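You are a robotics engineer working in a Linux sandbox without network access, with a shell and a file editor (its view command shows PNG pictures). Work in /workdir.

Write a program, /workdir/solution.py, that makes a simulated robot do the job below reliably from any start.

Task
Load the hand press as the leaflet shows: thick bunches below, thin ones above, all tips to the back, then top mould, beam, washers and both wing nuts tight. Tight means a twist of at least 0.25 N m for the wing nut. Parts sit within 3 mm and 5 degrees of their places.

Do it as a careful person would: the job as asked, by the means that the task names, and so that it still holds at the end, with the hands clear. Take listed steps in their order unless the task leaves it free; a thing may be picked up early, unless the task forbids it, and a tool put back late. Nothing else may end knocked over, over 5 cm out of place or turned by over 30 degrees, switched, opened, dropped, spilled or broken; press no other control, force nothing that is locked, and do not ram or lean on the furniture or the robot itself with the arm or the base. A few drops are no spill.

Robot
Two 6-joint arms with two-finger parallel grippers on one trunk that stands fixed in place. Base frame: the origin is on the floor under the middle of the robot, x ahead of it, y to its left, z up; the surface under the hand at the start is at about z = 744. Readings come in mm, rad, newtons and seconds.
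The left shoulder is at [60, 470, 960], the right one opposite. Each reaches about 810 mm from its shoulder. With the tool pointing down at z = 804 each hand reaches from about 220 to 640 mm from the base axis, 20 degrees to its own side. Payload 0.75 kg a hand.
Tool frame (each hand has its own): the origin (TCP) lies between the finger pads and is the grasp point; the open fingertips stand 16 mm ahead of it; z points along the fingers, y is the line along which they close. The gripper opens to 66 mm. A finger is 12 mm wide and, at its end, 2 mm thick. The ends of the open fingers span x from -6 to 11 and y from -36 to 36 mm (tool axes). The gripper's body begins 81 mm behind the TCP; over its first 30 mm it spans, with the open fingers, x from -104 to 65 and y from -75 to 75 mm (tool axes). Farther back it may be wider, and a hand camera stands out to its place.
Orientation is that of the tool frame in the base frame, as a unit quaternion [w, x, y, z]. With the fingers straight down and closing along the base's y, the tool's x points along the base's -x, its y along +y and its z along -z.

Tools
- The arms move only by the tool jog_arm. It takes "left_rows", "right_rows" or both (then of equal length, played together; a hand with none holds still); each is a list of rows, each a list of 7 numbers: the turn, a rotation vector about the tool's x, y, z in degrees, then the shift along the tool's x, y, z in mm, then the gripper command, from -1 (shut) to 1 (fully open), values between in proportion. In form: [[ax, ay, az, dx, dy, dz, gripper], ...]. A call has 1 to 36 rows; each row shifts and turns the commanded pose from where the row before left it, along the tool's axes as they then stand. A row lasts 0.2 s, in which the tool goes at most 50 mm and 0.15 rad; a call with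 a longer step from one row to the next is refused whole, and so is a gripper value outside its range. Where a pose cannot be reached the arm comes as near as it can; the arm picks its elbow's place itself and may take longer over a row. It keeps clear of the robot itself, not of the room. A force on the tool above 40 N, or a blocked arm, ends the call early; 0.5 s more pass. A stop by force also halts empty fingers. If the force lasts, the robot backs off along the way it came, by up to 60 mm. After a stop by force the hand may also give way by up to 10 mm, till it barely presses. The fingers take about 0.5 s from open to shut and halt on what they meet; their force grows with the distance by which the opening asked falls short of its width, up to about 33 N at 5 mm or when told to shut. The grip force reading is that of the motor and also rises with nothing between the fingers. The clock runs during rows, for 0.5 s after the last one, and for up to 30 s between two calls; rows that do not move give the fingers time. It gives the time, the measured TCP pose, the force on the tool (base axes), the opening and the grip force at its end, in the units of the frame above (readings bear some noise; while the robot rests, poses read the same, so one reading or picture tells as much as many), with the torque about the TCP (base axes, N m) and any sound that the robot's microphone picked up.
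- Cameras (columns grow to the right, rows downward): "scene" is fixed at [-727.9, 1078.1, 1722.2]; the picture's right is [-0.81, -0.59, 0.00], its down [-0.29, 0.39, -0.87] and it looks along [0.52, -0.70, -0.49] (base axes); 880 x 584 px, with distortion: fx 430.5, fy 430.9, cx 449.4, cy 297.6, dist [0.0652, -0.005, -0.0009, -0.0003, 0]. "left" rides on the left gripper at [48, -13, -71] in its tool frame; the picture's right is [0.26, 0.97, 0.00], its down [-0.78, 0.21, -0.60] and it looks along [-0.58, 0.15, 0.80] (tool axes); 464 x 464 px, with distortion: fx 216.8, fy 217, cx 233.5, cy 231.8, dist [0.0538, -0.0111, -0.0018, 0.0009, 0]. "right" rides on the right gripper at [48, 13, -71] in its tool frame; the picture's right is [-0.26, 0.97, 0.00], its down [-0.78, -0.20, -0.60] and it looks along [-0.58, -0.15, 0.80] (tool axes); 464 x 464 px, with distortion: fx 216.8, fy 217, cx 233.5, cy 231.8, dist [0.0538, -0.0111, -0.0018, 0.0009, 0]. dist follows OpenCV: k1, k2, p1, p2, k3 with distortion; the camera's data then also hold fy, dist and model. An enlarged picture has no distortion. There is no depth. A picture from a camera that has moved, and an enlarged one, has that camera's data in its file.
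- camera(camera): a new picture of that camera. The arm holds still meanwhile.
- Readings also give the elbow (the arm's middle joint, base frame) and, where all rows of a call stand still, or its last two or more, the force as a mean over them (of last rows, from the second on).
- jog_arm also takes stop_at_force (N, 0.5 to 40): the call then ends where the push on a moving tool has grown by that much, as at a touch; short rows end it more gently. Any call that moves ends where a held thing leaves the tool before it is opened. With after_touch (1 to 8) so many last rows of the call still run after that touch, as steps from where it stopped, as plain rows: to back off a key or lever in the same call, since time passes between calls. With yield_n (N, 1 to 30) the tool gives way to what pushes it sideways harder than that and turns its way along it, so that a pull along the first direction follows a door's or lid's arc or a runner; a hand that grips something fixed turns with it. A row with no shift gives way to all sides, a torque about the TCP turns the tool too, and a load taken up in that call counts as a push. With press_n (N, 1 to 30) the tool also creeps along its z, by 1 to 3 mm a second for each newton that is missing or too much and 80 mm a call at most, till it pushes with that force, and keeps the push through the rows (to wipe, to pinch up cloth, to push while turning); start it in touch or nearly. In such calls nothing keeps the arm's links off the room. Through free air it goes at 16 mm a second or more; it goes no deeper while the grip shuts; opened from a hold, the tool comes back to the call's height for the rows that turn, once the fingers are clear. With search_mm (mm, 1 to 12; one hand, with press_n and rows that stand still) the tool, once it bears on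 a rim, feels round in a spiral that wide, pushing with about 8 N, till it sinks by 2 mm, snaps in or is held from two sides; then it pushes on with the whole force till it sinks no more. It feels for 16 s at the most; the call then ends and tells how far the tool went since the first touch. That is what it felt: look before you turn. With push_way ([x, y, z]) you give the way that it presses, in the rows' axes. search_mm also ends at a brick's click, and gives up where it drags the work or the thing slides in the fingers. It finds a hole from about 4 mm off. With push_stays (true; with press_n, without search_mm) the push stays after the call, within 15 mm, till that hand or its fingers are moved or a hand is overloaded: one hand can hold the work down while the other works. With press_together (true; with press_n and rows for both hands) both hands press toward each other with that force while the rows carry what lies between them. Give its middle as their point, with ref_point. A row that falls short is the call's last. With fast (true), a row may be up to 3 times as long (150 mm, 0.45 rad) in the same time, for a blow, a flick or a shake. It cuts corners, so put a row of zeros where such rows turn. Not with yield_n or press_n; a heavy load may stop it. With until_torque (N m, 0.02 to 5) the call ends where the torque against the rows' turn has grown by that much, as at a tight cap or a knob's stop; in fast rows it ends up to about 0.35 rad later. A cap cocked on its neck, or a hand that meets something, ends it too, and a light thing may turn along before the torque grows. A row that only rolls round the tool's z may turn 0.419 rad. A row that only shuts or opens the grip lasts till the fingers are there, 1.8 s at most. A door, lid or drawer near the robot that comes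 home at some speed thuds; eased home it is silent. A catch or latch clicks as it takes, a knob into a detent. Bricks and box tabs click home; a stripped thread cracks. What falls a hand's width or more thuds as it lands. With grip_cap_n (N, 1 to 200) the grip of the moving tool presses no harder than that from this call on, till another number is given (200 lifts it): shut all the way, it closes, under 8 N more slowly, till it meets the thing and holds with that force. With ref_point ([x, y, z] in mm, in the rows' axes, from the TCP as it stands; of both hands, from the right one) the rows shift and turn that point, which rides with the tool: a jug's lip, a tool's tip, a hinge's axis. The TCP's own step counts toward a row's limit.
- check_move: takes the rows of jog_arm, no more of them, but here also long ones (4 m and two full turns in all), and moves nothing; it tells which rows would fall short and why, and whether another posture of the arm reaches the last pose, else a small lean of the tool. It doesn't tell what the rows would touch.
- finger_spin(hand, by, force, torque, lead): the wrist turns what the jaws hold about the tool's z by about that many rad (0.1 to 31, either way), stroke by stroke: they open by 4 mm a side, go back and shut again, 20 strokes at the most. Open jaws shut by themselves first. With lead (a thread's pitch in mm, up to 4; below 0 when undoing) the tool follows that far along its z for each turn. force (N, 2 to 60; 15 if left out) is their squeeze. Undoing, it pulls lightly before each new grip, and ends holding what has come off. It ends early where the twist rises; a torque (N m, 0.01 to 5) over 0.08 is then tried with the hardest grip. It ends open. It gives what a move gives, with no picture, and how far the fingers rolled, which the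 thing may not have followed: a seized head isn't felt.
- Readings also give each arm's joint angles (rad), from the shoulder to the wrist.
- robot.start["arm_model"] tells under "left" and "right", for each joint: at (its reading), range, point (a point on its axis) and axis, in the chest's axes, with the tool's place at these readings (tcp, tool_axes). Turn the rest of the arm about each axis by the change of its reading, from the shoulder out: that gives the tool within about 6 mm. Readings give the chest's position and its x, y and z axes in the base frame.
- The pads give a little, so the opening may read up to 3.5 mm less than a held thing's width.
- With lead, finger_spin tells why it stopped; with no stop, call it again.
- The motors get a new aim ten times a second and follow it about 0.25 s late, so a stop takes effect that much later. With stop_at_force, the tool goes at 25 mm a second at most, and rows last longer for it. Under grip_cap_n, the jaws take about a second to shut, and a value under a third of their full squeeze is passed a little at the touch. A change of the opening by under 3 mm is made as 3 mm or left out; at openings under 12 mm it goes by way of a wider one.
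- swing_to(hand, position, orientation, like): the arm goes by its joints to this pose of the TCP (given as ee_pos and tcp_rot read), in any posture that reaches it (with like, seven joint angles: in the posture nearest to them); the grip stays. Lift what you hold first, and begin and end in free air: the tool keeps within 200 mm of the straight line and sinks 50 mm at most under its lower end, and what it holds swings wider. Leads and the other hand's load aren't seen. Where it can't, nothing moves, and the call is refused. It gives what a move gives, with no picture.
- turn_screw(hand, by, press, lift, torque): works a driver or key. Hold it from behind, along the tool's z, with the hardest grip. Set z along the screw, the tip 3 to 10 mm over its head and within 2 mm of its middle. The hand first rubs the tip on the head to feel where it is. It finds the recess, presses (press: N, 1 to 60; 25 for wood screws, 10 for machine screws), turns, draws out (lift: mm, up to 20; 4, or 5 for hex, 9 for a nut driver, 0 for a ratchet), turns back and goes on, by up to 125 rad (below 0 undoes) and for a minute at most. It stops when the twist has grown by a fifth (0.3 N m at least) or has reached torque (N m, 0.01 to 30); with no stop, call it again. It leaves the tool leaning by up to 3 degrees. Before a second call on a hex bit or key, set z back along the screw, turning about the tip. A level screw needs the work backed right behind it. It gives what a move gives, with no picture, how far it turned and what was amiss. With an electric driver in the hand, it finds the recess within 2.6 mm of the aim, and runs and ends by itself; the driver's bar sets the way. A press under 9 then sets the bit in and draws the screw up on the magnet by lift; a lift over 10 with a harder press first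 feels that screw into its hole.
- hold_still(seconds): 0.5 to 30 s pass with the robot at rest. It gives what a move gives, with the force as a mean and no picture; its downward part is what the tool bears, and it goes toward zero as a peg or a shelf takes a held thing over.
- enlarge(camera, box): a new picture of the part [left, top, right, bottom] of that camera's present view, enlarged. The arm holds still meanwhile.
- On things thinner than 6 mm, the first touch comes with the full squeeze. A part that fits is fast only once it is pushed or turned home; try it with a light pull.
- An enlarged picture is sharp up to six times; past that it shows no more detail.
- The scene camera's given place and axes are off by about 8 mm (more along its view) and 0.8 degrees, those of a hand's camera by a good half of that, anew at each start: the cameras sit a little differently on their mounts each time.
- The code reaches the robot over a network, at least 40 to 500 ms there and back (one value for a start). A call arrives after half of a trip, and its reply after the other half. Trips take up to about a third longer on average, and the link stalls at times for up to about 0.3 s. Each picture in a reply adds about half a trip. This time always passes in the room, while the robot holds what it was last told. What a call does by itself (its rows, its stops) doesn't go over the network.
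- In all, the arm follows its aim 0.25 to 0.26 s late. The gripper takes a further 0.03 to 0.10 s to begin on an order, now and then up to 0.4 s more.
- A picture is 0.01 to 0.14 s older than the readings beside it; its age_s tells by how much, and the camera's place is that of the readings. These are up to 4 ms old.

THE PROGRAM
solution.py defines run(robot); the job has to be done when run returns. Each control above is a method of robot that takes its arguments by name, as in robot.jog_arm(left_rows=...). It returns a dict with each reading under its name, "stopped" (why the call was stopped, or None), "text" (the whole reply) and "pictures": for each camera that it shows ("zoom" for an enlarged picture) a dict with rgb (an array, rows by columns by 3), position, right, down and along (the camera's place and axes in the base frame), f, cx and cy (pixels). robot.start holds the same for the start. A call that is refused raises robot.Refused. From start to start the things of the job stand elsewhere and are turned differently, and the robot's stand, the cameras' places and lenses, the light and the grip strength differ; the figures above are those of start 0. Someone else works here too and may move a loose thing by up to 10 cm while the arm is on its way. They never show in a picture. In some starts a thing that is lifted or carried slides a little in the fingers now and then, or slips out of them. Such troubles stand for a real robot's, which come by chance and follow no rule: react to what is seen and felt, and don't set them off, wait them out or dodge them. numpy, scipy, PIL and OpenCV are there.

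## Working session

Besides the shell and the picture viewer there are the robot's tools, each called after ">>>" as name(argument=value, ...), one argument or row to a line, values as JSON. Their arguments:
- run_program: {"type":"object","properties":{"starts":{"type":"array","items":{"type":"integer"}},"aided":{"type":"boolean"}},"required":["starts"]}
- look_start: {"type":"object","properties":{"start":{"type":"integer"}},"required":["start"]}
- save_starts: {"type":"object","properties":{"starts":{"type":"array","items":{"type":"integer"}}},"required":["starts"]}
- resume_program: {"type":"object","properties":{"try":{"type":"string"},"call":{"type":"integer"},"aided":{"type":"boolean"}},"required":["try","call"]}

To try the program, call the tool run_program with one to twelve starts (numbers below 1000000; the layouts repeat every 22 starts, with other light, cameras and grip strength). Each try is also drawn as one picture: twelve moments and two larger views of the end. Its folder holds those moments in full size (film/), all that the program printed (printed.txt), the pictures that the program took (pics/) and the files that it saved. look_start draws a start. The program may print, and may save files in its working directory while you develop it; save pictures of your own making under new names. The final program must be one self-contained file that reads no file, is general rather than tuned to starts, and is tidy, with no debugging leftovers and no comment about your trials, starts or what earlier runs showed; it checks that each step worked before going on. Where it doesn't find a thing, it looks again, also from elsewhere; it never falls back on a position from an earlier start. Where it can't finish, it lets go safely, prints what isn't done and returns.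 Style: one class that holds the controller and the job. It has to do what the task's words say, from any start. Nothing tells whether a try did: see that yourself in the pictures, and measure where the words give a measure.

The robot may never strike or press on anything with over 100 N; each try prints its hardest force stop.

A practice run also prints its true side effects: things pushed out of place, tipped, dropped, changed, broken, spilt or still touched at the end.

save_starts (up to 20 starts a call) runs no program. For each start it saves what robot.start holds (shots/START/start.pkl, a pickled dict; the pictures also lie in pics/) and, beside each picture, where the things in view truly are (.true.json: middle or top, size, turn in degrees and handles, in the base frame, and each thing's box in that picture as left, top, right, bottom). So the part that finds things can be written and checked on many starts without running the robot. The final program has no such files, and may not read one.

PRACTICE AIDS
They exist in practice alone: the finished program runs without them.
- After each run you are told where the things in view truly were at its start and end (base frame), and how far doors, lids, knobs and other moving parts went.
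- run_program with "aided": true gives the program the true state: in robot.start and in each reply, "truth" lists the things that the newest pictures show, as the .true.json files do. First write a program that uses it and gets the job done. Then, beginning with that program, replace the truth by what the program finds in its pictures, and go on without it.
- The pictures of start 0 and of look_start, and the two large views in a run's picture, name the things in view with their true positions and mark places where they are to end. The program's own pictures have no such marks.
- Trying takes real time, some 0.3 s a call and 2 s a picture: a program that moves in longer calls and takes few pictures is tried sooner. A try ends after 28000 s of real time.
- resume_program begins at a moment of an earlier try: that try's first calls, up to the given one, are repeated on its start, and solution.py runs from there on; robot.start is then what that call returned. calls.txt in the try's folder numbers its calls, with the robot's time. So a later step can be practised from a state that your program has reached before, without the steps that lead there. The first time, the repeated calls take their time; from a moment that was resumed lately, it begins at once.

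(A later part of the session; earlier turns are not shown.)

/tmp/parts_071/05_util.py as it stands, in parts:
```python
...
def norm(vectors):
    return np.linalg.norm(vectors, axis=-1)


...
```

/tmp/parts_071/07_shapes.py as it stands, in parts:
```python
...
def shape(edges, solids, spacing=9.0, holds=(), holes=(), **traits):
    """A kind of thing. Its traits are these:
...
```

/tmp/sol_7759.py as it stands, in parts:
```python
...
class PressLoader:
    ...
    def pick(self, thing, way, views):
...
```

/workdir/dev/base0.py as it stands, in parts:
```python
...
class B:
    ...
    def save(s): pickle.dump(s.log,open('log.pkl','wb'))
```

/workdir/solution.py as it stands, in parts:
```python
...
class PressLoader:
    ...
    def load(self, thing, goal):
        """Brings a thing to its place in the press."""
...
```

```bash
cd /workdir; sed -n 1,93p solution.py; sed -n 405,512p solution.py
```

```text
"""Loads a cigar hand press with two camera-guided arms.

Lengths are in mm and angles in rad. A pose is a 4 x 4 matrix in the base frame.
"""
from collections import Counter
from contextlib import suppress
from functools import cache
from itertools import combinations, islice, product
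from types import SimpleNamespace as Record

import cv2
import numpy as np
from scipy.linalg import block_diag
from scipy.sparse import coo_matrix
from scipy.sparse.csgraph import connected_components, dijkstra
from scipy.spatial import ConvexHull, QhullError
from scipy.spatial.transform import Rotation

HANDS = ("left", "right")
SIDE = {"left": 1, "right": -1}
OTHER = {"left": "right", "right": "left"}
X, Y, Z = np.eye(3)
DOWN = np.diag([-1.0, 1.0, -1.0])

# The arm: link lengths, and each joint's stiffness, sag per mm of lever, and friction band.
JOINTS = [0, 1, 3, 4, 5, 6]
UPPER_ARM = np.array([59.55, 0.0, 300.0])
FOREARM = 300.0
WRIST = 199.744
STIFFNESS = 1e3 * np.array([43, 265, 227, 78, 37, 10.4])
SAG = 1e-5 * np.array([0, 4.3, 3.1, 9, 2.7, 0])
SLACK = 1e-3 * np.array([1.8, 2.0, 6.8, 1.7, 2.7, 1.7])
SPARE = np.array([0.03, 0.004, 0.03, 0.03, 0.02, 0.03])
ARM_WEIGHT = 15.0
SHOULDER_TORQUE = 10900.0
OPEN = 66.0
PICTURE = 464

# What is calibrated for each arm, with its likely size: joint offsets (6), the camera's shift
# and turn on its mount (6), and the shift and tilt of the arm's base (5).
ARM_SPREAD = np.array([0.02, 0.01, 0.01, 0.06, 0.03, 0.05] + [4.0] * 3 + [0.008] * 3
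                      + [4.0] * 3 + [0.005] * 2)
VIEW_SPREAD = np.array([0.3] * 3 + [0.001] * 3)
RANGE_SPREAD = 0.012

ROUGH = (6, 6, 8, 0.005, 0.005, 0.03)
ASKEW = (5, 5, 5, 0.06, 0.06, 0.03)
THREADED = (1, 1, 5, 0.025, 0.025, 0.006)
PERCHED = (1.5, 1.5, 4, 0.15, 0.15, 0.2)

# The press and its parts, in their own axes: x from rod to rod, y to the back, z up from the foot.
LAYERS = ("middle mould", "press", "top mould", "beam")
FLAT = (*LAYERS, "leaflet", "board", "rack")
BUNCHES = ("thick bunch", "thin bunch")
SMALL = {"thin bunch": 6, "thick bunch": 6, "washer": 2, "wing nut": 2}
HOVER = 36.0
REGRASP = 14.0
CRAMP = 4.5
BITE = 2.0
BENCH = (625, 316)
REACH = ((120, -760), (900, 800))
HUBS = ((380, 0), (430, 330), (330, -80))
PATIENCE = 9
TOLERANCE = 3.0
USUAL_TABLE = 740.0
ROD_X = (-131.0, 131.0)
ROD_TOP = 131.0
ROD_STEP = 104.0
RODS = np.array([(x, 0, z) for x in ROD_X for z in np.arange(ROD_TOP - 5, 30, -6)])
NUT_SEAT = 118.5
TIGHT = 0.95
LEAD = 1.5 / (2 * np.pi)
RIB_X = (-85.0, 0.0, 85.0)
GROOVE = 35.0
GROOVE_X = GROOVE * (np.arange(6) - 2.5)

# The leaflet's steps: what goes in, at which places along the press, and at what height.
STEPS = [("thick bunch", GROOVE_X, 35.5), ("middle mould", [0], 36), ("thin bunch", GROOVE_X, 61.5),
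         ("top mould", [0], 62), ("beam", [0], 96), ("washer", ROD_X, 116), ("wing nut", ROD_X, 127.5)]

# Where the left hand looks round from; the right hand mirrors it. Place, heading, lean and roll.
SURVEY = [(430, 170, 1000, -25, 40, 165), (400, 200, 985, -30, 15, 95), (330, 330, 1000, -20, 0, 20),
          (380, 470, 985, 0, 15, -70), (480, 520, 1000, 0, 36, -165), (620, 450, 975, -10, 55, -150),
          (470, 330, 975, -70, 65, -160), (330, 380, 990, 40, 50, -120), (330, 400, 1000, -20, 30, 135),
          (540, 330, 1000, -10, 50, 160)]

# Forces and torques, a row each, that shake a part over the step below the rods' threads.
SHAKE = (np.sin(np.outer(np.linspace(0, 2 * np.pi, 36), (3, 2, 0, 0, 0, 4))) * (4, 4, 0, 0, 0, 350)
         - (0, 0, 3, 0, 0, 0))

PARKED = np.array([-0.1, -0.3, 2.0, 0, 1.3, 0])


    points = skin(solids, spacing)
    return Record(edges=np.vstack(edges), solids=solids, skin=points, holds=holds, holes=np.outer(holes, X),
                  middle=(points.min(0) + points.max(0)) / 2, size=norm(np.ptp(points, axis=0)) / 2,
                  **{**usual, **traits})


def bunch(radius, colour, tint, hue):
    """A bunch about its middle, with its tip towards +y."""
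    heights, laid = np.r_[-60:38:6, 40:64:2.5], rot_x(-np.pi / 2)
    profile = np.array([(-65, 1), (34, 1), (42, 0.92), (50, 0.75), (58, 0.5), (65, 0.2)]) * (1, radius)
    edges = np.vstack([flanks(0, heights, np.interp(heights, *zip(*profile))),
                       circle(0, -radius, -65, -100, 24), circle(0, 0.2 * radius, 65, 10, 8)])
    holds = [hold for y in (0, -17, 17, -34, 34, 43, -50)
             for hold in pinches((90, -90), -4.5, (-1, 1), 2 * radius, 2 * radius + 8, (0, y), abs(y / 17) ** 3)]
    holds += pinches((90, -90), -1.5, (-1, 1), 2 * radius, 2 * radius + 8, cost=60, sink=2)
    return shape([edges @ block_diag(*[laid.T] * 3, 1)], placed([lathe(0, profile)], frame(rotation=laid)), 5, holds,
                 twins=turns(Y, range(0, 360, 10)), loose=(4, 4, 3, 0.07, 0.07, 0.06), weight=0.2, squeeze=5, drop=10,
                 colour=colour, tint=tint, hue=hue, spot=(radius, 63), matt=True,
                 rests=frame(radius * Z) @ turns(Z, (0, 180)), lies_on=("rack", "board", "press", "middle mould"))


MAT, PALE, ORANGE = (75, 73, 71), (230, 218, 180), (220, 175, 125)
BROWN, RED, GREEN, WHITE = (130, 88, 68), (175, 60, 58), (58, 90, 72), (215, 212, 208)
WING = [(9, 2), (16, 4.2), (25, 14.5), (24.8, 20), (21.5, 24), (15.5, 23.3), (8, 12)]
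ON_EDGE = turns(X, (27.8, -27.8)) @ frame(-10 * Z)
ACROSS = [frame(((foot + tip) / 2, 0, 8), rot_z((foot - tip) / 120))
          for foot in (-19, 0, 19) for tip in (-26, -13, 0, 13, 26) if foot or tip]
GROOVE_LINES = [[(x, y, 0) for y in range(-54, 51, 3)] for x in (-3, 0, 3, -17, 17)]
ON_SIDE = frame((0, 10, 19), rot_x(np.pi / 2))
LYING = frame((0, 12, 10.5), rot_x(1.93))

# A nut on its rod is gripped across its body or, to turn it a little farther, by its nearer wing.
NUT_GRIPS = pinches([0], 2, (10, 20), 19, OPEN, most=70, step=2)
WING_GRIPS = [Record(pose=frame((-13.5 * np.sign(lean), 0, 13), pointing(0, lean, 0)) @ frame((-4.5, 0, -16)),
                     cost=lean ** 2) for lean in np.radians(np.r_[-70:-29:2, 30:71:2])]

SHAPES = {
    "leaflet": shape(
        [rectangle(0, 218, 155, 0, 1) @ block_diag(*[rot_x(-np.pi / 3)] * 3, 1) + np.r_[0, 17.5, 134, [0] * 7]],
        [solid([[x, y, z] for x in (-218, 218) for y, z in ((-60, 0), (95, 270), (160, 0))])], 40,
        patches=[(0, 218, 60, WHITE)]),
    "rack": shape([rectangle(0, 109, 70, 8, 8)],
                  [box(0, 109, 70, 8), *(block((-106, y - 4, 0), (106, y + 4, 15)) for y in (-34, 34))], 20,
                  patches=[(0, 109, 70, PALE)]),
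    "board": shape([rectangle(0, 125, 30, 8, 8)], [box(0, 125, 30, 8)], 20, patches=[(0, 125, 30, PALE)]),
    "press": shape(
        [rectangle(0, 111, 75, 36, 24), grooves(10.75, 36),
         *(flanks(x, np.arange(40, 101, 5), 5) for x in ROD_X), *(circle(x, 4, ROD_TOP, 3, 20) for x in ROD_X)],
        [box(0, 162, 85, 12), box(0, 111, 75, 36),
         *(lathe(x, [(0, 5), (ROD_TOP - 3, 5), (ROD_TOP, 4)]) for x in ROD_X)],
        patches=[(0, 162, 85, GREEN), (0, 111, 75, PALE)]),
    "middle mould": shape(
        [eared_board(172, 26), holes(26), grooves(8.7, 26)], [box(0, 111, 75, 26), box(0, 172, 20, 26)],
        holds=pinches((90, -90), 18, (19, 23), 17.2, 32, sink=10)
        + [hold for x in GROOVE_X[1:5]
           for hold in pinches((90, -90), 18, (19, 23), 52.2, OPEN, (x, 0), abs(x) / 2, 10)],
        holes=ROD_X, weight=4.7, squeeze=200, patches=[(0, 172, 20, ORANGE), (0, 111, 75, ORANGE)]),
    "top mould": shape(
        [eared_board(150, 18), holes(18), *(rectangle(x, 12.7, 67.5, 34, 16) for x in RIB_X)],
        [box(0, 111, 75, 18), box(0, 150, 20, 18), *(box(x, 12.7, 67.5, 34) for x in RIB_X)],
        holds=[hold for x, y in ((0, 0), (0, -25), (0, 25), (-85, 0), (85, 0))
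               for hold in pinches((90, -90), 21, (21, 34), 25.5, 42, (x, y), abs(x) / 4 + abs(y) / 8)]
        + [hold for place in product(RIB_X, (-55, 55))
           for hold in pinches((90, -90), 21, (21, 34), 25.5, 42, place, 50, firm=False, lifts=False)]
        + [hold for x in (-135, 135)
           for hold in pinches((0, 180), 5, (5, 18), 40, 56, (x, 0), 50, firm=False, lifts=False)],
        holes=ROD_X, weight=4.7, squeeze=200,
        patches=[(0, 150, 20, PALE), (0, 111, 75, PALE), *((x, 12.7, 67.5, BROWN) for x in RIB_X)]),
    "beam": shape(
        [rectangle(0, 150, 19, 20, 20), holes(20)], [box(0, 150, 19, 20)],
        holds=[hold for x in range(-90, 91, 10)
               for hold in pinches([0], 5, (0, 20), 38, 54, (x, 0), abs(x) / 25 + (x / 65) ** 10)]
        + [hold for x, rest in product((-50, -40, -30, 30, 40, 50), ON_EDGE)
           for hold in pinches([0], -7, (-1, 1), 43, 57, (x, 0), 6, most=35, rest=rest)]
        + [hold for x in (-40, 0, 40)
           for hold in pinches((0, 180), 26, (26, 38), 20, 50, (x, 0), abs(x) / 9, most=42, rest=ON_SIDE, firm=False)],
        holes=ROD_X, twins=turns(Z, (0, 180)), weight=1.5, squeeze=200, drop=6, tilts=(0, 0.92),
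        patches=[(0, 150, 19, RED)]),
    "beam on its side": shape([rectangle(0, 150, 10, 38, 38)], [box(0, 150, 10, 38)]),
    "washer": shape(
        [circle(0, 15, 2.5, 2.5, 32), circle(0, -5.3, 2.5, 2.5, 16)], [lathe(0, [(0, 15), (2.5, 15)], 16)], 4,
        holds=pinches([0], -3, (-1, 2), 29, 40, sink=4, most=49), holes=[0], twins=turns(Z, range(0, 360, 10)),
        loose=(4, 4, 3, 0.03, 0.03, 0.001), slide=(2, 0.5, 2, 0.02, 0.3, 0.02), weight=0.1, squeeze=200,
        colour=(222, 216, 212), tint=(-3, -3, 7), spot=(15, 15), matt=True,
        rests=[frame(), frame(8 * Z)], lies_on=(*LAYERS, "rack", "board")),
    "wing nut": shape(
        [wings(), circle(0, 8.5, 12, 12, 20), circle(0, -5, 12, 12, 16), circle(0, -10.5, 0, -12, 20),
         circle(0, 5, 0, -12, 16), flanks(0, [2, 4, 6, 8, 10], [10.2, 9.8, 9.5, 9.2, 8.8])],
        [lathe(0, [(0, 10.5), (12, 8.5)], 16),
         *(solid([[side * x, y, z] for x, z in WING for y in (-2, 2)]) for side in (1, -1))], 4,
        holds=pinches([0], 2.5, (2, 12), 20, 34) + pinches([90], 11, (14.5, 20), 50, 62, cost=15, firm=False)
        + [hold for dip in (0, -5, 5) for hold in pinches(
            (90, -90), -2 - abs(dip), (1 - abs(dip), 5), 50, 62, (0, -4), 20 + abs(dip), 5, 49,
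            rest=frame(rotation=rot_y(dip / 25)) @ LYING, firm=False)]
        + [hold for side in (1, -1) for hold in pinches(
            (-52 * side, 128 * side), -3, (-1, 2), 12, 24, (16 * side, -13.5), 35, 3,
            rest=frame(rotation=rot_x(np.pi / 2)), firm=False)],
        holes=[0], twins=turns(Z, (0, 180)), loose=(4, 4, 4, 0.2, 0.2, 0.15), weight=0.3, squeeze=200,
        tilts=(0, 0.45, 1.93), colour=(122, 96, 52), tint=(-4, 9, -5), spot=(10, 27),
        rests=[turn @ rest for turn in turns(Z, (68, 90, 112, -79, -101)) for rest in (
            frame(), frame(rotation=rot_x(0.45)), frame(rotation=rot_y(0.35)), LYING)],
        lies_on=(*LAYERS, "rack", "board", "washer")),
    "thick bunch": bunch(10.0, (102, 75, 55), (5, -5, 0), (6, -12, 6)),
    "thin bunch": bunch(8.0, (173, 133, 77), (0, 3.5, -3.5), (-7, 14, -7)),
}


class Trouble(Exception):
```

```bash
cd /workdir; ls shots | tr '\n' ' '; echo; f=$(ls shots/*/pics/*scene*.true.json 2>/dev/null | head -1); echo $f; python3 - <<'E'
import json,glob
f=sorted(glob.glob('/workdir/shots/**/*scene*.true.json',recursive=True))[0]
d=json.load(open(f)); print(f, type(d))
L=d if isinstance(d,list) else d.get('things',d)
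for t in L: print(str(t)[:260])
E
grep -n "    def " solution.py | tail -32
```

```text
0 1 10 11 12 13 14 15 16 17 18 19 2 3 4 5 6 7 8 9 
shots/0/pics/000_scene.true.json
/workdir/shots/0/pics/000_scene.true.json <class 'dict'>
{'name': 'middle mould', 'centre': [436.0, 110.0, 757.0], 'size': [344.0, 150.0, 26.0], 'yaw': -85.0, 'tilt': 0, 'foot_top_z': [744.0, 770.0], 'box': [324, 310, 392, 358]}
{'name': 'top mould', 'centre': [639.0, 539.0, 761.0], 'size': [300.0, 150.0, 34.0], 'yaw': 154.0, 'tilt': 0, 'foot_top_z': [744.0, 778.0], 'box': [203, 343, 257, 398]}
{'name': 'press beam', 'centre': [425.0, 524.0, 754.0], 'size': [300.0, 38.0, 20.0], 'yaw': -84.0, 'tilt': 0, 'foot_top_z': [744.0, 764.0], 'box': [223, 361, 309, 423]}
{'name': 'thick bunch', 'centre': [613.0, -118.0, 762.0], 'size': [130.0, 20.0, 20.0], 'yaw': 4.0, 'tilt': 0, 'foot_top_z': [752.0, 772.0], 'box': [359, 292, 382, 302]}
{'name': 'thick bunch', 'centre': [616.0, -154.0, 762.0], 'size': [130.0, 20.0, 20.0], 'yaw': 4.0, 'tilt': 0, 'foot_top_z': [752.0, 772.0], 'box': [365, 289, 387, 298]}
{'name': 'thick bunch', 'centre': [517.0, -421.0, 754.0], 'size': [130.0, 20.0, 20.0], 'yaw': -53.0, 'tilt': 0, 'foot_top_z': [744.0, 764.0], 'box': [425, 274, 429, 287]}
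{'name': 'thick bunch', 'centre': [631.0, -416.0, 754.0], 'size': [130.0, 20.0, 20.0], 'yaw': -88.0, 'tilt': 0, 'foot_top_z': [744.0, 764.0], 'box': [400, 269, 417, 281]}
{'name': 'thick bunch', 'centre': [708.0, -216.0, 759.0], 'size': [130.0, 20.0, 20.0], 'yaw': -28.0, 'tilt': 10, 'foot_top_z': [739.0, 779.0], 'box': [366, 279, 377, 289]}
{'name': 'thick bunch', 'centre': [734.0, -312.0, 758.0], 'size': [130.0, 20.0, 20.0], 'yaw': 2.0, 'tilt': 6, 'foot_top_z': [741.0, 775.0], 'box': [371, 272, 391, 279]}
{'name': 'thin bunch', 'centre': [643.0, -55.0, 752.0], 'size': [130.0, 16.0, 16.0], 'yaw': 3.0, 'tilt': 0, 'foot_top_z': [744.0, 760.0], 'box': [357, 301, 367, 307]}
{'name': 'thin bunch', 'centre': [436.0, -166.0, 760.0], 'size': [130.0, 16.0, 16.0], 'yaw': 4.0, 'tilt': 0, 'foot_top_z': [752.0, 768.0], 'box': [394, 299, 418, 310]}
{'name': 'thin bunch', 'centre': [332.0, -258.0, 752.0], 'size': [130.0, 16.0, 16.0], 'yaw': -92.0, 'tilt': 0, 'foot_top_z': [744.0, 760.0], 'box': [425, 298, 445, 311]}
{'name': 'thin bunch', 'centre': [441.0, -238.0, 760.0], 'size': [130.0, 16.0, 16.0], 'yaw': -176.0, 'tilt': 0, 'foot_top_z': [752.0, 768.0], 'box': [403, 292, 426, 302]}
{'name': 'thin bunch', 'centre': [390.0, -428.0, 752.0], 'size': [130.0, 16.0, 16.0], 'yaw': -83.0, 'tilt': 0, 'foot_top_z': [744.0, 760.0], 'box': [440, 281, 455, 294]}
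{'name': 'thin bunch', 'centre': [445.0, -310.0, 760.0], 'size': [130.0, 16.0, 16.0], 'yaw': 4.0, 'tilt': 0, 'foot_top_z': [752.0, 768.0], 'box': [413, 287, 437, 296]}
{'name': 'press washer', 'centre': [358.0, 411.0, 761.0], 'size': [30.0, 30.0, 2.0], 'yaw': -86.0, 'tilt': 0, 'foot_top_z': [760.0, 762.0], 'box': [306, 374, 315, 381]}
1933:    def lay_in(self, way):
1944:    def put(self, way):
1959:    def release(self, way):
1965:    def lay_back(self, hand):
1973:    def set_down(self, hand):
1980:    def let_go(self, hand):
1999:    def easy_steps(self, hand, q, obstacles, opening):
2005:    def swing_nut(self, way, height, angle):
2016:    def start_nut(self, way):
2024:    def sweeps(self, nut):
2043:    def lag(nut, yaw):
2047:    def best_stroke(self, nut, most):
2069:    def wind(nut, angle):
2072:    def read_nut(self, hand, nut):
2084:    def gauge(self, nut):
2091:    def slack(self, nut):
2095:    def twist(self, hand, nut, tools):
2113:    def stroke(self, nut, most):
2140:    def screw(self, nut, slack=-np.inf):
2156:    def advance(self, thing, goal):
2184:    def stray(self, thing, views, fit):
2191:    def misplacement(thing, pose):
2196:    def check_groove(self, bunch):
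2214:    def check_seat(self, thing):
2223:    def next_thing(self, kind):
2234:    def load(self, thing, goal):
2246:    def check_washer(self, goal):
2251:    def run_down(self, nut, slack):
2255:    def tighten(self):
2267:    def withdraw(self):
2271:    def insist(self, step, *arguments):
2284:    def run(self):
```

>>> save_starts(
  starts=[140,141,142,143,144,145,146,147,148,149,150,151],
)

```text
shots/140: start.pkl, pics/000_scene.true.json, pics/000_right.true.json, pics/000_left.true.json
shots/141: start.pkl, pics/000_scene.true.json, pics/000_right.true.json, pics/000_left.true.json
shots/142: start.pkl, pics/000_scene.true.json, pics/000_right.true.json, pics/000_left.true.json
shots/143: start.pkl, pics/000_scene.true.json, pics/000_right.true.json, pics/000_left.true.json
shots/144: start.pkl, pics/000_scene.true.json, pics/000_right.true.json, pics/000_left.true.json
shots/145: start.pkl, pics/000_scene.true.json, pics/000_right.true.json, pics/000_left.true.json
shots/146: start.pkl, pics/000_scene.true.json, pics/000_right.true.json, pics/000_left.true.json
shots/147: start.pkl, pics/000_scene.true.json, pics/000_right.true.json, pics/000_left.true.json
shots/148: start.pkl, pics/000_scene.true.json, pics/000_right.true.json, pics/000_left.true.json
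shots/149: start.pkl, pics/000_scene.true.json, pics/000_right.true.json, pics/000_left.true.json
shots/150: start.pkl, pics/000_scene.true.json, pics/000_right.true.json, pics/000_left.true.json
shots/151: start.pkl, pics/000_scene.true.json, pics/000_right.true.json, pics/000_left.true.json
```

```bash
cd /workdir; python3 - <<'E'
import json,glob
for s in (140,141,148):
    seen={}
    for f in glob.glob(f'/workdir/shots/{s}/pics/*.true.json'):
        d=json.load(open(f))
        for t in d['things']:
            if 'bunch' not in t['name']: seen[t['name']]=t
    print(s, list(d.keys()))
    for t in seen.values(): print('  ',str(t)[:330])
E
sed -n 2156,2307p solution.py
```

```text
140 ['time_s', 'things']
   {'name': 'middle mould', 'centre': [452.0, -10.0, 744.0], 'size': [344.0, 150.0, 26.0], 'yaw': -98.0, 'tilt': 0, 'foot_top_z': [731.0, 757.0], 'box': [48, 91, 266, 232]}
   {'name': 'top mould', 'centre': [739.0, 398.0, 747.0], 'size': [300.0, 150.0, 34.0], 'yaw': 83.0, 'tilt': 0, 'foot_top_z': [730.0, 764.0], 'box': [257, 279, 334, 340]}
   {'name': 'press beam', 'centre': [530.0, 347.0, 740.0], 'size': [300.0, 38.0, 20.0], 'yaw': -102.0, 'tilt': 0, 'foot_top_z': [730.0, 750.0], 'box': [268, 212, 361, 272]}
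   {'name': 'press washer', 'centre': [429.0, 277.0, 748.0], 'size': [30.0, 30.0, 2.0], 'yaw': -95.0, 'tilt': 0, 'foot_top_z': [746.0, 749.0], 'box': [319, 194, 337, 210]}
141 ['time_s', 'things']
   {'name': 'middle mould', 'centre': [291.0, 47.0, 755.0], 'size': [344.0, 150.0, 26.0], 'yaw': -86.0, 'tilt': 0, 'foot_top_z': [742.0, 768.0], 'box': [81, -2, 332, 167]}
   {'name': 'top mould', 'centre': [555.0, 501.0, 759.0], 'size': [300.0, 150.0, 34.0], 'yaw': -76.0, 'tilt': 0, 'foot_top_z': [742.0, 776.0], 'box': [301, 244, 421, 292]}
   {'name': 'press beam', 'centre': [351.0, 441.0, 752.0], 'size': [300.0, 38.0, 20.0], 'yaw': -89.0, 'tilt': 0, 'foot_top_z': [742.0, 762.0], 'box': [325, 165, 471, 221]}
   {'name': 'press washer', 'centre': [283.0, 336.0, 759.0], 'size': [30.0, 30.0, 2.0], 'yaw': -84.0, 'tilt': 0, 'foot_top_z': [758.0, 760.0], 'box': [371, 140, 391, 159]}
148 ['time_s', 'things']
   {'name': 'middle mould', 'centre': [362.0, -25.0, 745.0], 'size': [344.0, 150.0, 26.0], 'yaw': -87.0, 'tilt': 0, 'foot_top_z': [732.0, 758.0], 'box': [34, 43, 290, 188]}
   {'name': 'top mould', 'centre': [550.0, 333.0, 749.0], 'size': [300.0, 150.0, 34.0], 'yaw': 94.0, 'tilt': 0, 'foot_top_z': [732.0, 766.0], 'box': [260, 212, 385, 270]}
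   {'name': 'press beam', 'centre': [406.0, 369.0, 742.0], 'size': [300.0, 38.0, 20.0], 'yaw': -95.0, 'tilt': 0, 'foot_top_z': [732.0, 752.0], 'box': [304, 164, 444, 222]}
   {'name': 'press washer', 'centre': [288.0, 286.0, 750.0], 'size': [30.0, 30.0, 2.0], 'yaw': -87.0, 'tilt': 0, 'foot_top_z': [748.0, 751.0], 'box': [371, 114, 394, 136]}
    def advance(self, thing, goal):
        """Makes one move that brings a thing towards a pose, and tells whether it has got there."""
        move = self.plan(thing, goal)
        hand, near = (move.pick.hand, move.pick.over) if move else (self.nearer_hand(thing.middle), None)
        self.park(OTHER[hand])
        views = self.inspect(hand, thing, near)
        threaded = self.threaded(thing)
        if threaded and (thing.kind == "wing nut" or thing.kind == "washer" and thing.pose[2, 3] < goal[2, 3] + 2):
            return True
        if not (move := self.plan(thing, goal)):
            raise Trouble(f"no hand can bring the {thing.kind} to its place")
        way = move.pick
        self.park(OTHER[way.hand])
        self.grasp(thing, way, views)
        if threaded:
            way.pose = level(thing.pose, goal[2, 3])
            self.watch(way.hand)
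            self.slide_down(way)
            self.release(way)
            return True
        if not way.hold.lifts:
            way.pose = self.tow(way.hand, 100) @ self.arms[way.hand].hold
            self.release(way)
            return False
        self.heave(way)
        self.put(move.put)
        return move.put.goal

    def stray(self, thing, views, fit):
        """The fit of a bunch across the ridges beside its groove, unless the fit that it has is about as good."""
        fits = [self.best_fit(thing, [thing.pose @ pose], views, self.looseness(thing)) for pose in ACROSS]
        fits = [other for other in fits if other.share > 0.55 and other.met > fit.met + 12]
        return [*self.distinct(thing, sorted(fits, key=lambda other: -other.met)), fit][0]

    @staticmethod
    def misplacement(thing, pose):
        """How far a thing at a pose stands out of the place that it is taken to have, or lies beside it."""
        miss = apply(pose, thing.shape.skin) - apply(thing.pose, thing.shape.skin)
        return max(miss[:, 2].max(), norm(miss.mean(0)[:2]))

    def check_groove(self, bunch):
        """Makes sure that a bunch lies in its groove. Where the cameras leave a doubt, one looks from close by."""
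        views = self.zooms(bunch, 14)
        fit = self.refit(bunch, views)
        if (self.convincing(bunch, fit, 0.2, 0.5) and self.misplacement(bunch, fit.pose) < TOLERANCE
                and self.fills(bunch, bunch.pose, views)):
            return
        hand = self.nearer_hand(bunch.middle)
        self.park(OTHER[hand])
        views = self.close_ups(hand, bunch)
        fit = self.refit(bunch, views)
        if not self.fills(bunch, bunch.pose, views):
            fit = self.stray(bunch, views, fit)
        elif self.misplacement(bunch, fit.pose) < 1.2 * TOLERANCE:
            return
        bunch.pose = fit.pose
        raise Trouble(f"the {bunch.kind} is not in its groove")

    def check_seat(self, thing):
        """Makes sure with both cameras that a thing which has been let go on the rods sits where it was meant to."""
        spread = leeway(THREADED if thing.kind in LAYERS else thing.shape.loose, thing.pose)
        fit = self.refit(thing, self.zooms(thing, 14), spread=spread)
        if not self.convincing(thing, fit, 0.2, 0.5) or self.misplacement(thing, fit.pose) > TOLERANCE:
            thing.pose = fit.pose
            raise Trouble(f"the {thing.kind} is not in its place")
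        thing.pose = level(fit.pose, thing.pose[2, 3])

    def next_thing(self, kind):
        """The topmost thing of a kind that is still to be loaded. Looks round if none is known."""
        loose = [thing for thing in self.of_kind(kind) if not thing.done]
        if not loose:
            fits = self.find_small(Thing(kind, None), self.look_round(), self.bench_grid(2), 1)
            if not fits:
                raise Trouble(f"a {kind} is nowhere to be seen")
            loose = [Thing(kind, fits[0].pose)]
            self.things += loose
        return max(loose, key=lambda thing: thing.middle[2])

    def load(self, thing, goal):
        """Brings a thing to its place in the press."""
        if not any(self.advance(thing, goal) for _ in range(5)):
            raise Trouble(f"the {thing.kind} does not get to its place")
        if thing.kind == "wing nut":
            self.run_down(thing, 5)
        elif thing.kind in BUNCHES:
            self.check_groove(thing)
        else:
            self.check_seat(thing)
        thing.done = True

    def check_washer(self, goal):
        """Makes sure that the washer under a nut's place still lies flat, and loads it anew if not."""
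        washer = min(self.of_kind("washer"), key=lambda thing: norm(thing.middle - goal[:3, 3]))
        self.insist(self.load, washer, level(goal, washer.pose[2, 3]))

    def run_down(self, nut, slack):
        if not self.screw(nut, slack):
            raise Trouble("the wing nut does not go down its rod")

    def tighten(self):
        """Runs both nuts down, tightens both, and then the first again, as the second may have drawn the beam down.

        Neither goes down before both are on: a touch on one end of the beam would flick up a bare washer at the other.
        """
        first, second = self.of_kind("wing nut")
        for nut in (first, second):
            self.insist(self.run_down, nut, 0.6)
        tight = {nut for nut in (first, second, first) if self.insist(self.screw, nut)}
        if len(tight) < 2:
            raise Trouble("a wing nut cannot be felt to be tight")

    def withdraw(self):
        for hand in HANDS:
            self.park(hand)

    def insist(self, step, *arguments):
        """Does a step with free hands, and does it anew where it goes wrong."""
        self.mishaps = []
        for attempts_left in range(PATIENCE, -1, -1):
            try:
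                for hand in HANDS:
                    self.let_go(hand)
                return step(*arguments)
            except FAILURES as trouble:
                self.mishaps += [self.tool(hand) for hand in HANDS]
                if not attempts_left:
                    raise trouble

    def run(self):
        """Does the leaflet's steps in their order, or as many of them as it can."""
        to_do = [(kind, frame((x, 0, height))) for kind, places, height in STEPS for x in places]
        try:
            self.take_stock(self.insist(self.look_round))
            while to_do:
                kind, place = to_do[0]
                if kind == "wing nut":
                    self.check_washer(self.press.pose @ place)
                self.insist(self.load, self.insist(self.next_thing, kind), self.press.pose @ place)
                to_do.pop(0)
            self.tighten()
            print("The press is loaded and both wing nuts are tight.")
        except FAILURES as trouble:
            undone = "".join(f"loading {count} x {kind}, " for kind, count in Counter(k for k, _ in to_do).items())
            print(f"Stopped: {trouble}. Not done: {undone}tightening the wing nuts.")
        try:
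            self.insist(self.withdraw)
        except FAILURES as trouble:
            print(f"The hands are not clear: {trouble}.")


def run(robot):
    PressLoader(robot).run()
```

```bash
cd /workdir; ls runs/071_start141/pics/*.png | xargs -n1 basename | tr '\n' ' '; echo; f=$(ls runs/071_start141/pics/*zoom*.json | tail -1); cat $f; echo; tail -n 3 runs/071_start141/calls.txt
```

```text
000_left.png 000_right.png 000_scene.png 004_left.png 005_right.png 007_left.png 009_right.png 011_left.png 012_right.png 015_left.png 016_right.png 018_left.png 020_right.png 022_left.png 023_right.png 026_left.png 027_right.png 031_left.png 032_right.png 035_left.png 036_right.png 038_left.png 039_right.png 045_zoom.png 047_zoom.png 051_right.png 067_zoom.png 070_zoom.png 073_left.png 084_left.png 085_zoom.png 091_zoom.png 092_zoom.png 096_zoom.png 099_zoom.png 1014_zoom.png 1017_zoom.png 102_right.png 1031_zoom.png 112_zoom.png 113_right.png 120_zoom.png 121_right.png 128_zoom.png 130_zoom.png 134_right.png 143_zoom.png 144_right.png 152_zoom.png 153_right.png 159_zoom.png 163_zoom.png 166_right.png 174_zoom.png 175_right.png 185_zoom.png 186_right.png 192_zoom.png 194_zoom.png 197_right.png 209_zoom.png 210_right.png 216_zoom.png 217_zoom.png 221_zoom.png 224_zoom.png 227_right.png 237_zoom.png 238_right.png 245_zoom.png 246_zoom.png 250_zoom.png 254_left.png 265_left.png 266_zoom.png 283_left.png 284_zoom.png 287_zoom.png 289_zoom.png 293_right.png 303_zoom.png 304_zoom.png 316_zoom.png 317_zoom.png 322_zoom.png 325_zoom.png 328_right.png 337_zoom.png 338_right.png 347_zoom.png 348_right.png 354_zoom.png 356_zoom.png 359_right.png 368_zoom.png 369_right.png 377_zoom.png 378_right.png 383_zoom.png 385_zoom.png 389_right.png 399_zoom.png 400_right.png 406_zoom.png 407_zoom.png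 413_zoom.png 415_zoom.png 418_right.png 425_zoom.png 426_right.png 433_zoom.png 434_right.png 439_zoom.png 441_zoom.png 444_right.png 453_zoom.png 454_right.png 463_zoom.png 464_zoom.png 467_zoom.png 470_left.png 480_left.png 481_zoom.png 491_left.png 492_zoom.png 496_zoom.png 499_left.png 508_left.png 509_zoom.png 520_left.png 521_zoom.png 525_zoom.png 527_zoom.png 530_left.png 540_zoom.png 541_zoom.png 551_zoom.png 552_zoom.png 557_zoom.png 560_zoom.png 563_left.png 572_zoom.png 573_zoom.png 584_zoom.png 585_zoom.png 590_zoom.png 592_zoom.png 593_zoom.png 594_zoom.png 596_zoom.png 598_zoom.png 601_left.png 611_zoom.png 612_zoom.png 615_zoom.png 616_zoom.png 625_zoom.png 634_zoom.png 646_zoom.png 658_zoom.png 661_zoom.png 664_zoom.png 665_zoom.png 666_zoom.png 669_zoom.png 671_zoom.png 676_left.png 686_zoom.png 687_zoom.png 697_zoom.png 698_zoom.png 707_zoom.png 715_zoom.png 717_zoom.png 732_zoom.png 745_zoom.png 748_zoom.png 763_zoom.png 765_zoom.png 779_zoom.png 791_zoom.png 796_zoom.png 808_zoom.png 819_zoom.png 822_zoom.png 830_zoom.png 834_zoom.png 842_zoom.png 858_zoom.png 875_zoom.png 891_zoom.png 907_zoom.png 910_zoom.png 921_zoom.png 934_zoom.png 936_zoom.png 939_zoom.png 967_zoom.png 970_zoom.png 993_zoom.png 
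{"position": [442.0, -14.1, 966.0], "right": [0.8079, 0.5749, 0.1301], "down": [0.2146, -0.4924, 0.8435], "along": [0.5489, -0.6535, -0.5212], "f": 597.4, "cx": 290.0, "cy": 526.3, "age_s": 0.033}
966 2387.4 s jog_arm
967 2387.5 s enlarge
968 2392.1 s jog_arm
```

```bash
mkdir -p /tmp/chk; cat > /tmp/chk/tips.py <<'E'
import json,glob,os,cv2,numpy as np
from scipy.cluster.vq import kmeans2
def load(p):
    c=json.load(open(p[:-4]+'.json')); c={k:(np.array(v) if isinstance(v,list) else v) for k,v in c.items()}
    c['im']=cv2.imread(p); c['n']=int(os.path.basename(p).split('_')[0]); c['name']=os.path.basename(p)[:-4]; return c
def warp(c,P):
    d=P-c['position']; z=d@c['along']; x=d@c['right']/z; y=d@c['down']/z
    r=x*x+y*y
    k=1+c['dist'][0]*r+c['dist'][1]*r*r if 'dist' in c else 1
    u=(c['cx']+c['f']*x*k).astype(np.float32); v=(c['cy']+c['f']*y*k).astype(np.float32)
    h,w=c['im'].shape[:2]; ok=(z>10)&(r<2.6)&(u>=0)&(u<w)&(v>=0)&(v<h)
    out=cv2.remap(c['im'],u,v,cv2.INTER_LINEAR); out[~ok]=0
    return out,ok
rows=[]
for s in range(140,152):
    T=[t for f in glob.glob(f'/workdir/shots/{s}/pics/*.true.json') for t in json.load(open(f))['things']]
    table=min(t['foot_top_z'][0] for t in T if t['name'] in('top mould','middle mould','press beam'))
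    cs=sorted((load(p) for p in glob.glob(f'/workdir/runs/071_start{s}/pics/*.png') if 'scene' not in p),key=lambda c:c['n'])
    def aim(c,z):
        h,w=c['im'].shape[:2]; d=c['along']+c['right']*(w/2-c['cx'])/c['f']+c['down']*(h/2-c['cy'])/c['f']
        return (c['position']+d*(z-c['position'][2])/d[2])[:2]
    zs=[c for c in cs if 'zoom' in c['name']]
    pts=np.array([aim(c,table+132) for c in zs[-22:]])
    i,j=np.unravel_index(np.linalg.norm(pts[:,None]-pts,axis=2).argmax(),(len(pts),)*2)
    m,l=kmeans2(pts,pts[[i,j]],minit='matrix'); m=np.array([np.median(pts[l==k],0) for k in (0,1)])
    C=m.mean(0); ex=(m[1]-m[0]); L=np.linalg.norm(ex); ex/=L; ey=np.array([-ex[1],ex[0]])
    if ey@C<0: ex,ey=-ex,-ey
    print(s,C.round(),round(L),ey.round(2))
    def plane(xs,ys,z):
        X,Y=np.meshgrid(xs,ys); return np.dstack([C[0]+X*ex[0]+Y*ey[0],C[1]+X*ex[1]+Y*ey[1],np.full(X.shape,table+z)])
    tiles=[]
    for c in cs:
        _,ok=warp(c,plane(np.arange(-105,106,5.),np.arange(-70,71,5.),52))
        if ok.mean()>0.6 and c['n']>60:
            t,_=warp(c,plane(np.arange(-135,135,1.5),np.arange(95,-95,-1.5),52))
            cv2.putText(t,c['name'],(2,11),0,0.4,(0,255,255),1); tiles.append(t)
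    np.save(f'/tmp/chk/pose{s}.npy',np.r_[C,ex,ey,table])
    tiles=tiles[:80]
    while len(tiles)%10: tiles.append(np.zeros_like(tiles[0]))
    cv2.imwrite(f'/tmp/chk/all{s}.png',np.vstack([np.hstack(tiles[k:k+10]) for k in range(0,len(tiles),10)]))
    print('  tiles',len(tiles))
E
python3 /tmp/chk/tips.py
```

```text
140 [629. -42.] 262 [ 1.   -0.07]
  tiles 50
141 [473.  63.] 257 [1.   0.05]
  tiles 50
142 [500.  79.] 266 [ 1.   -0.07]
  tiles 40
143 [547.  76.] 252 [1.   0.04]
  tiles 50
144 [639.  57.] 269 [ 0.99 -0.15]
  tiles 60
145 [541. 140.] 268 [0.99 0.11]
  tiles 50
146 [549. 189.] 243 [ 0.99 -0.13]
  tiles 60
147 [550. 164.] 266 [1.   0.09]
  tiles 50
148 [534.   3.] 264 [1.   0.03]
  tiles 60
149 [554.  50.] 252 [ 1.   -0.04]
  tiles 40
150 [626.  33.] 261 [ 1.   -0.06]
  tiles 60
151 [500.  83.] 270 [1.   0.04]
  tiles 60
```

View /tmp/chk/all140.png

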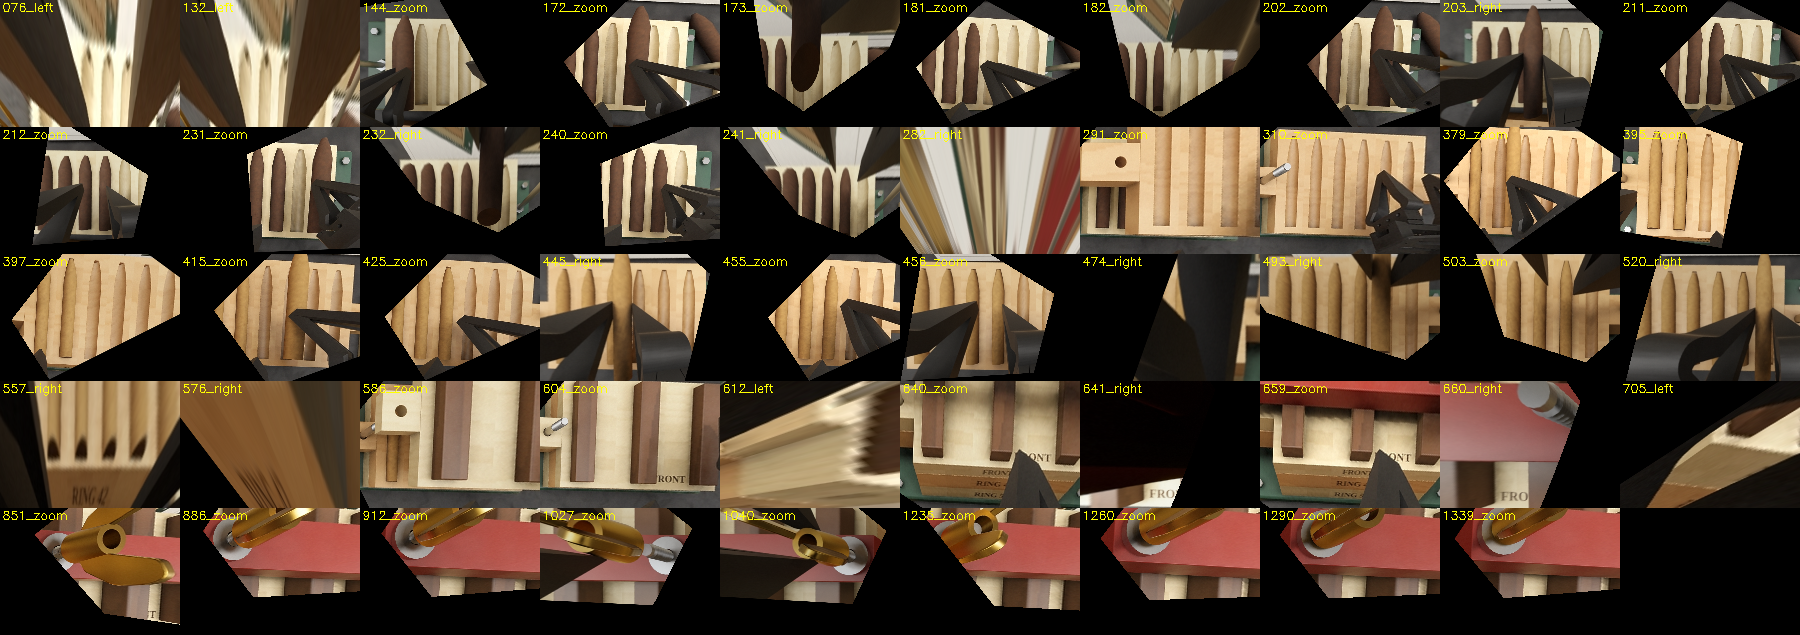

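```bash
cd /tmp/chk; sed -n '1,14p' tips.py | grep -v '^rows' > lib.py; cat > strips.py <<'E'
from lib import *
rows=[]
for s in range(140,152):
    p=np.load(f'/tmp/chk/pose{s}.npy'); C,ex,ey,table=p[:2],p[2:4],p[4:6],p[6]
    cs=sorted((load(p) for p in glob.glob(f'/workdir/runs/071_start{s}/pics/*.png') if 'scene' not in p),key=lambda c:c['n'])
    def aim(c,z):
        h,w=c['im'].shape[:2]; d=c['along']+c['right']*(w/2-c['cx'])/c['f']+c['down']*(h/2-c['cy'])/c['f']
        q=(c['position']+d*(table+z-c['position'][2])/d[2])[:2]-C; return np.array([q@ex,q@ey])
    def plane(xs,ys,z):
        X,Y=np.meshgrid(xs,ys); return np.dstack([C[0]+X*ex[0]+Y*ey[0],C[1]+X*ex[1]+Y*ey[1],np.full(X.shape,table+z)])
    pairs=[(a,b) for a,b in zip(cs,cs[1:]) if b['n']==a['n']+1 and a['n']>42 and 'zoom' in a['name']+b['name']]
    # monotone assignment of picture pairs to the twelve grooves
    goals=[(35*(k-2.5),z) for z in (35.5,61.5) for k in range(6)]
    cost=np.array([[min(np.linalg.norm((aim(c,z)-(x,0))*(1,0.5)) for c in pr if 'zoom' in c['name']) for pr in pairs] for x,z in goals])
    D=cost.copy(); B=np.zeros_like(D,int)
    for g in range(1,12):
        for j in range(len(pairs)):
            if j==0: D[g,j]=1e9; continue
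            B[g,j]=D[g-1,:j].argmin(); D[g,j]+=D[g-1,B[g,j]]
    j=D[-1].argmin(); pick=[]
    for g in range(11,-1,-1): pick.insert(0,j); j=B[g,j]
    tiles=[]
    for (x,z),j in zip(goals,pick):
        for c in pairs[j]:
            t,_=warp(c,plane(np.arange(x-24,x+24,0.7),np.arange(90,-85,-0.7),z+2)); cv2.putText(t,str(c['n']),(2,245),0,0.4,(0,255,255),1); tiles.append(t)
        tiles.append(np.full((t.shape[0],6,3),255,np.uint8))
    r=np.hstack(tiles); cv2.putText(r,str(s),(2,16),0,0.6,(0,255,0),2); rows.append(r)
    print(s,[round(cost[g,j]) for g,j in enumerate(pick)])
for k in range(3): cv2.imwrite(f'/tmp/chk/strips{k}.png',np.vstack(rows[4*k:4*k+4]))
E
python3 strips.py
```

```text
140 [2, 3, 3, 2, 4, 2, 4, 4, 3, 2, 2, 3]
141 [12, 10, 11, 3, 4, 5, 25, 19, 9, 9, 11, 5]
142 [13, 3, 4, 4, 10, 6, 19, 25, 11, 11, 10, 4]
143 [14, 2, 4, 1, 1, 6, 4, 3, 1, 9, 13, 7]
144 [9, 10, 9, 17, 19, 8, 9, 28, 14, 19, 5, 2]
145 [2, 2, 3, 4, 3, 3, 1, 5, 4, 4, 4, 6]
146 [6, 3, 6, 4, 3, 4, 22, 12, 6, 8, 4, 9]
147 [10, 8, 6, 11, 8, 9, 9, 5, 6, 10, 8, 12]
148 [16, 19, 7, 7, 3, 3, 42, 13, 15, 6, 18, 2]
149 [10, 9, 15, 5, 12, 4, 12, 3, 15, 16, 18, 18]
150 [10, 8, 4, 7, 12, 12, 10, 2, 1, 6, 7, 9]
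151 [10, 9, 4, 5, 8, 9, 12, 9, 5, 8, 9, 1]
```

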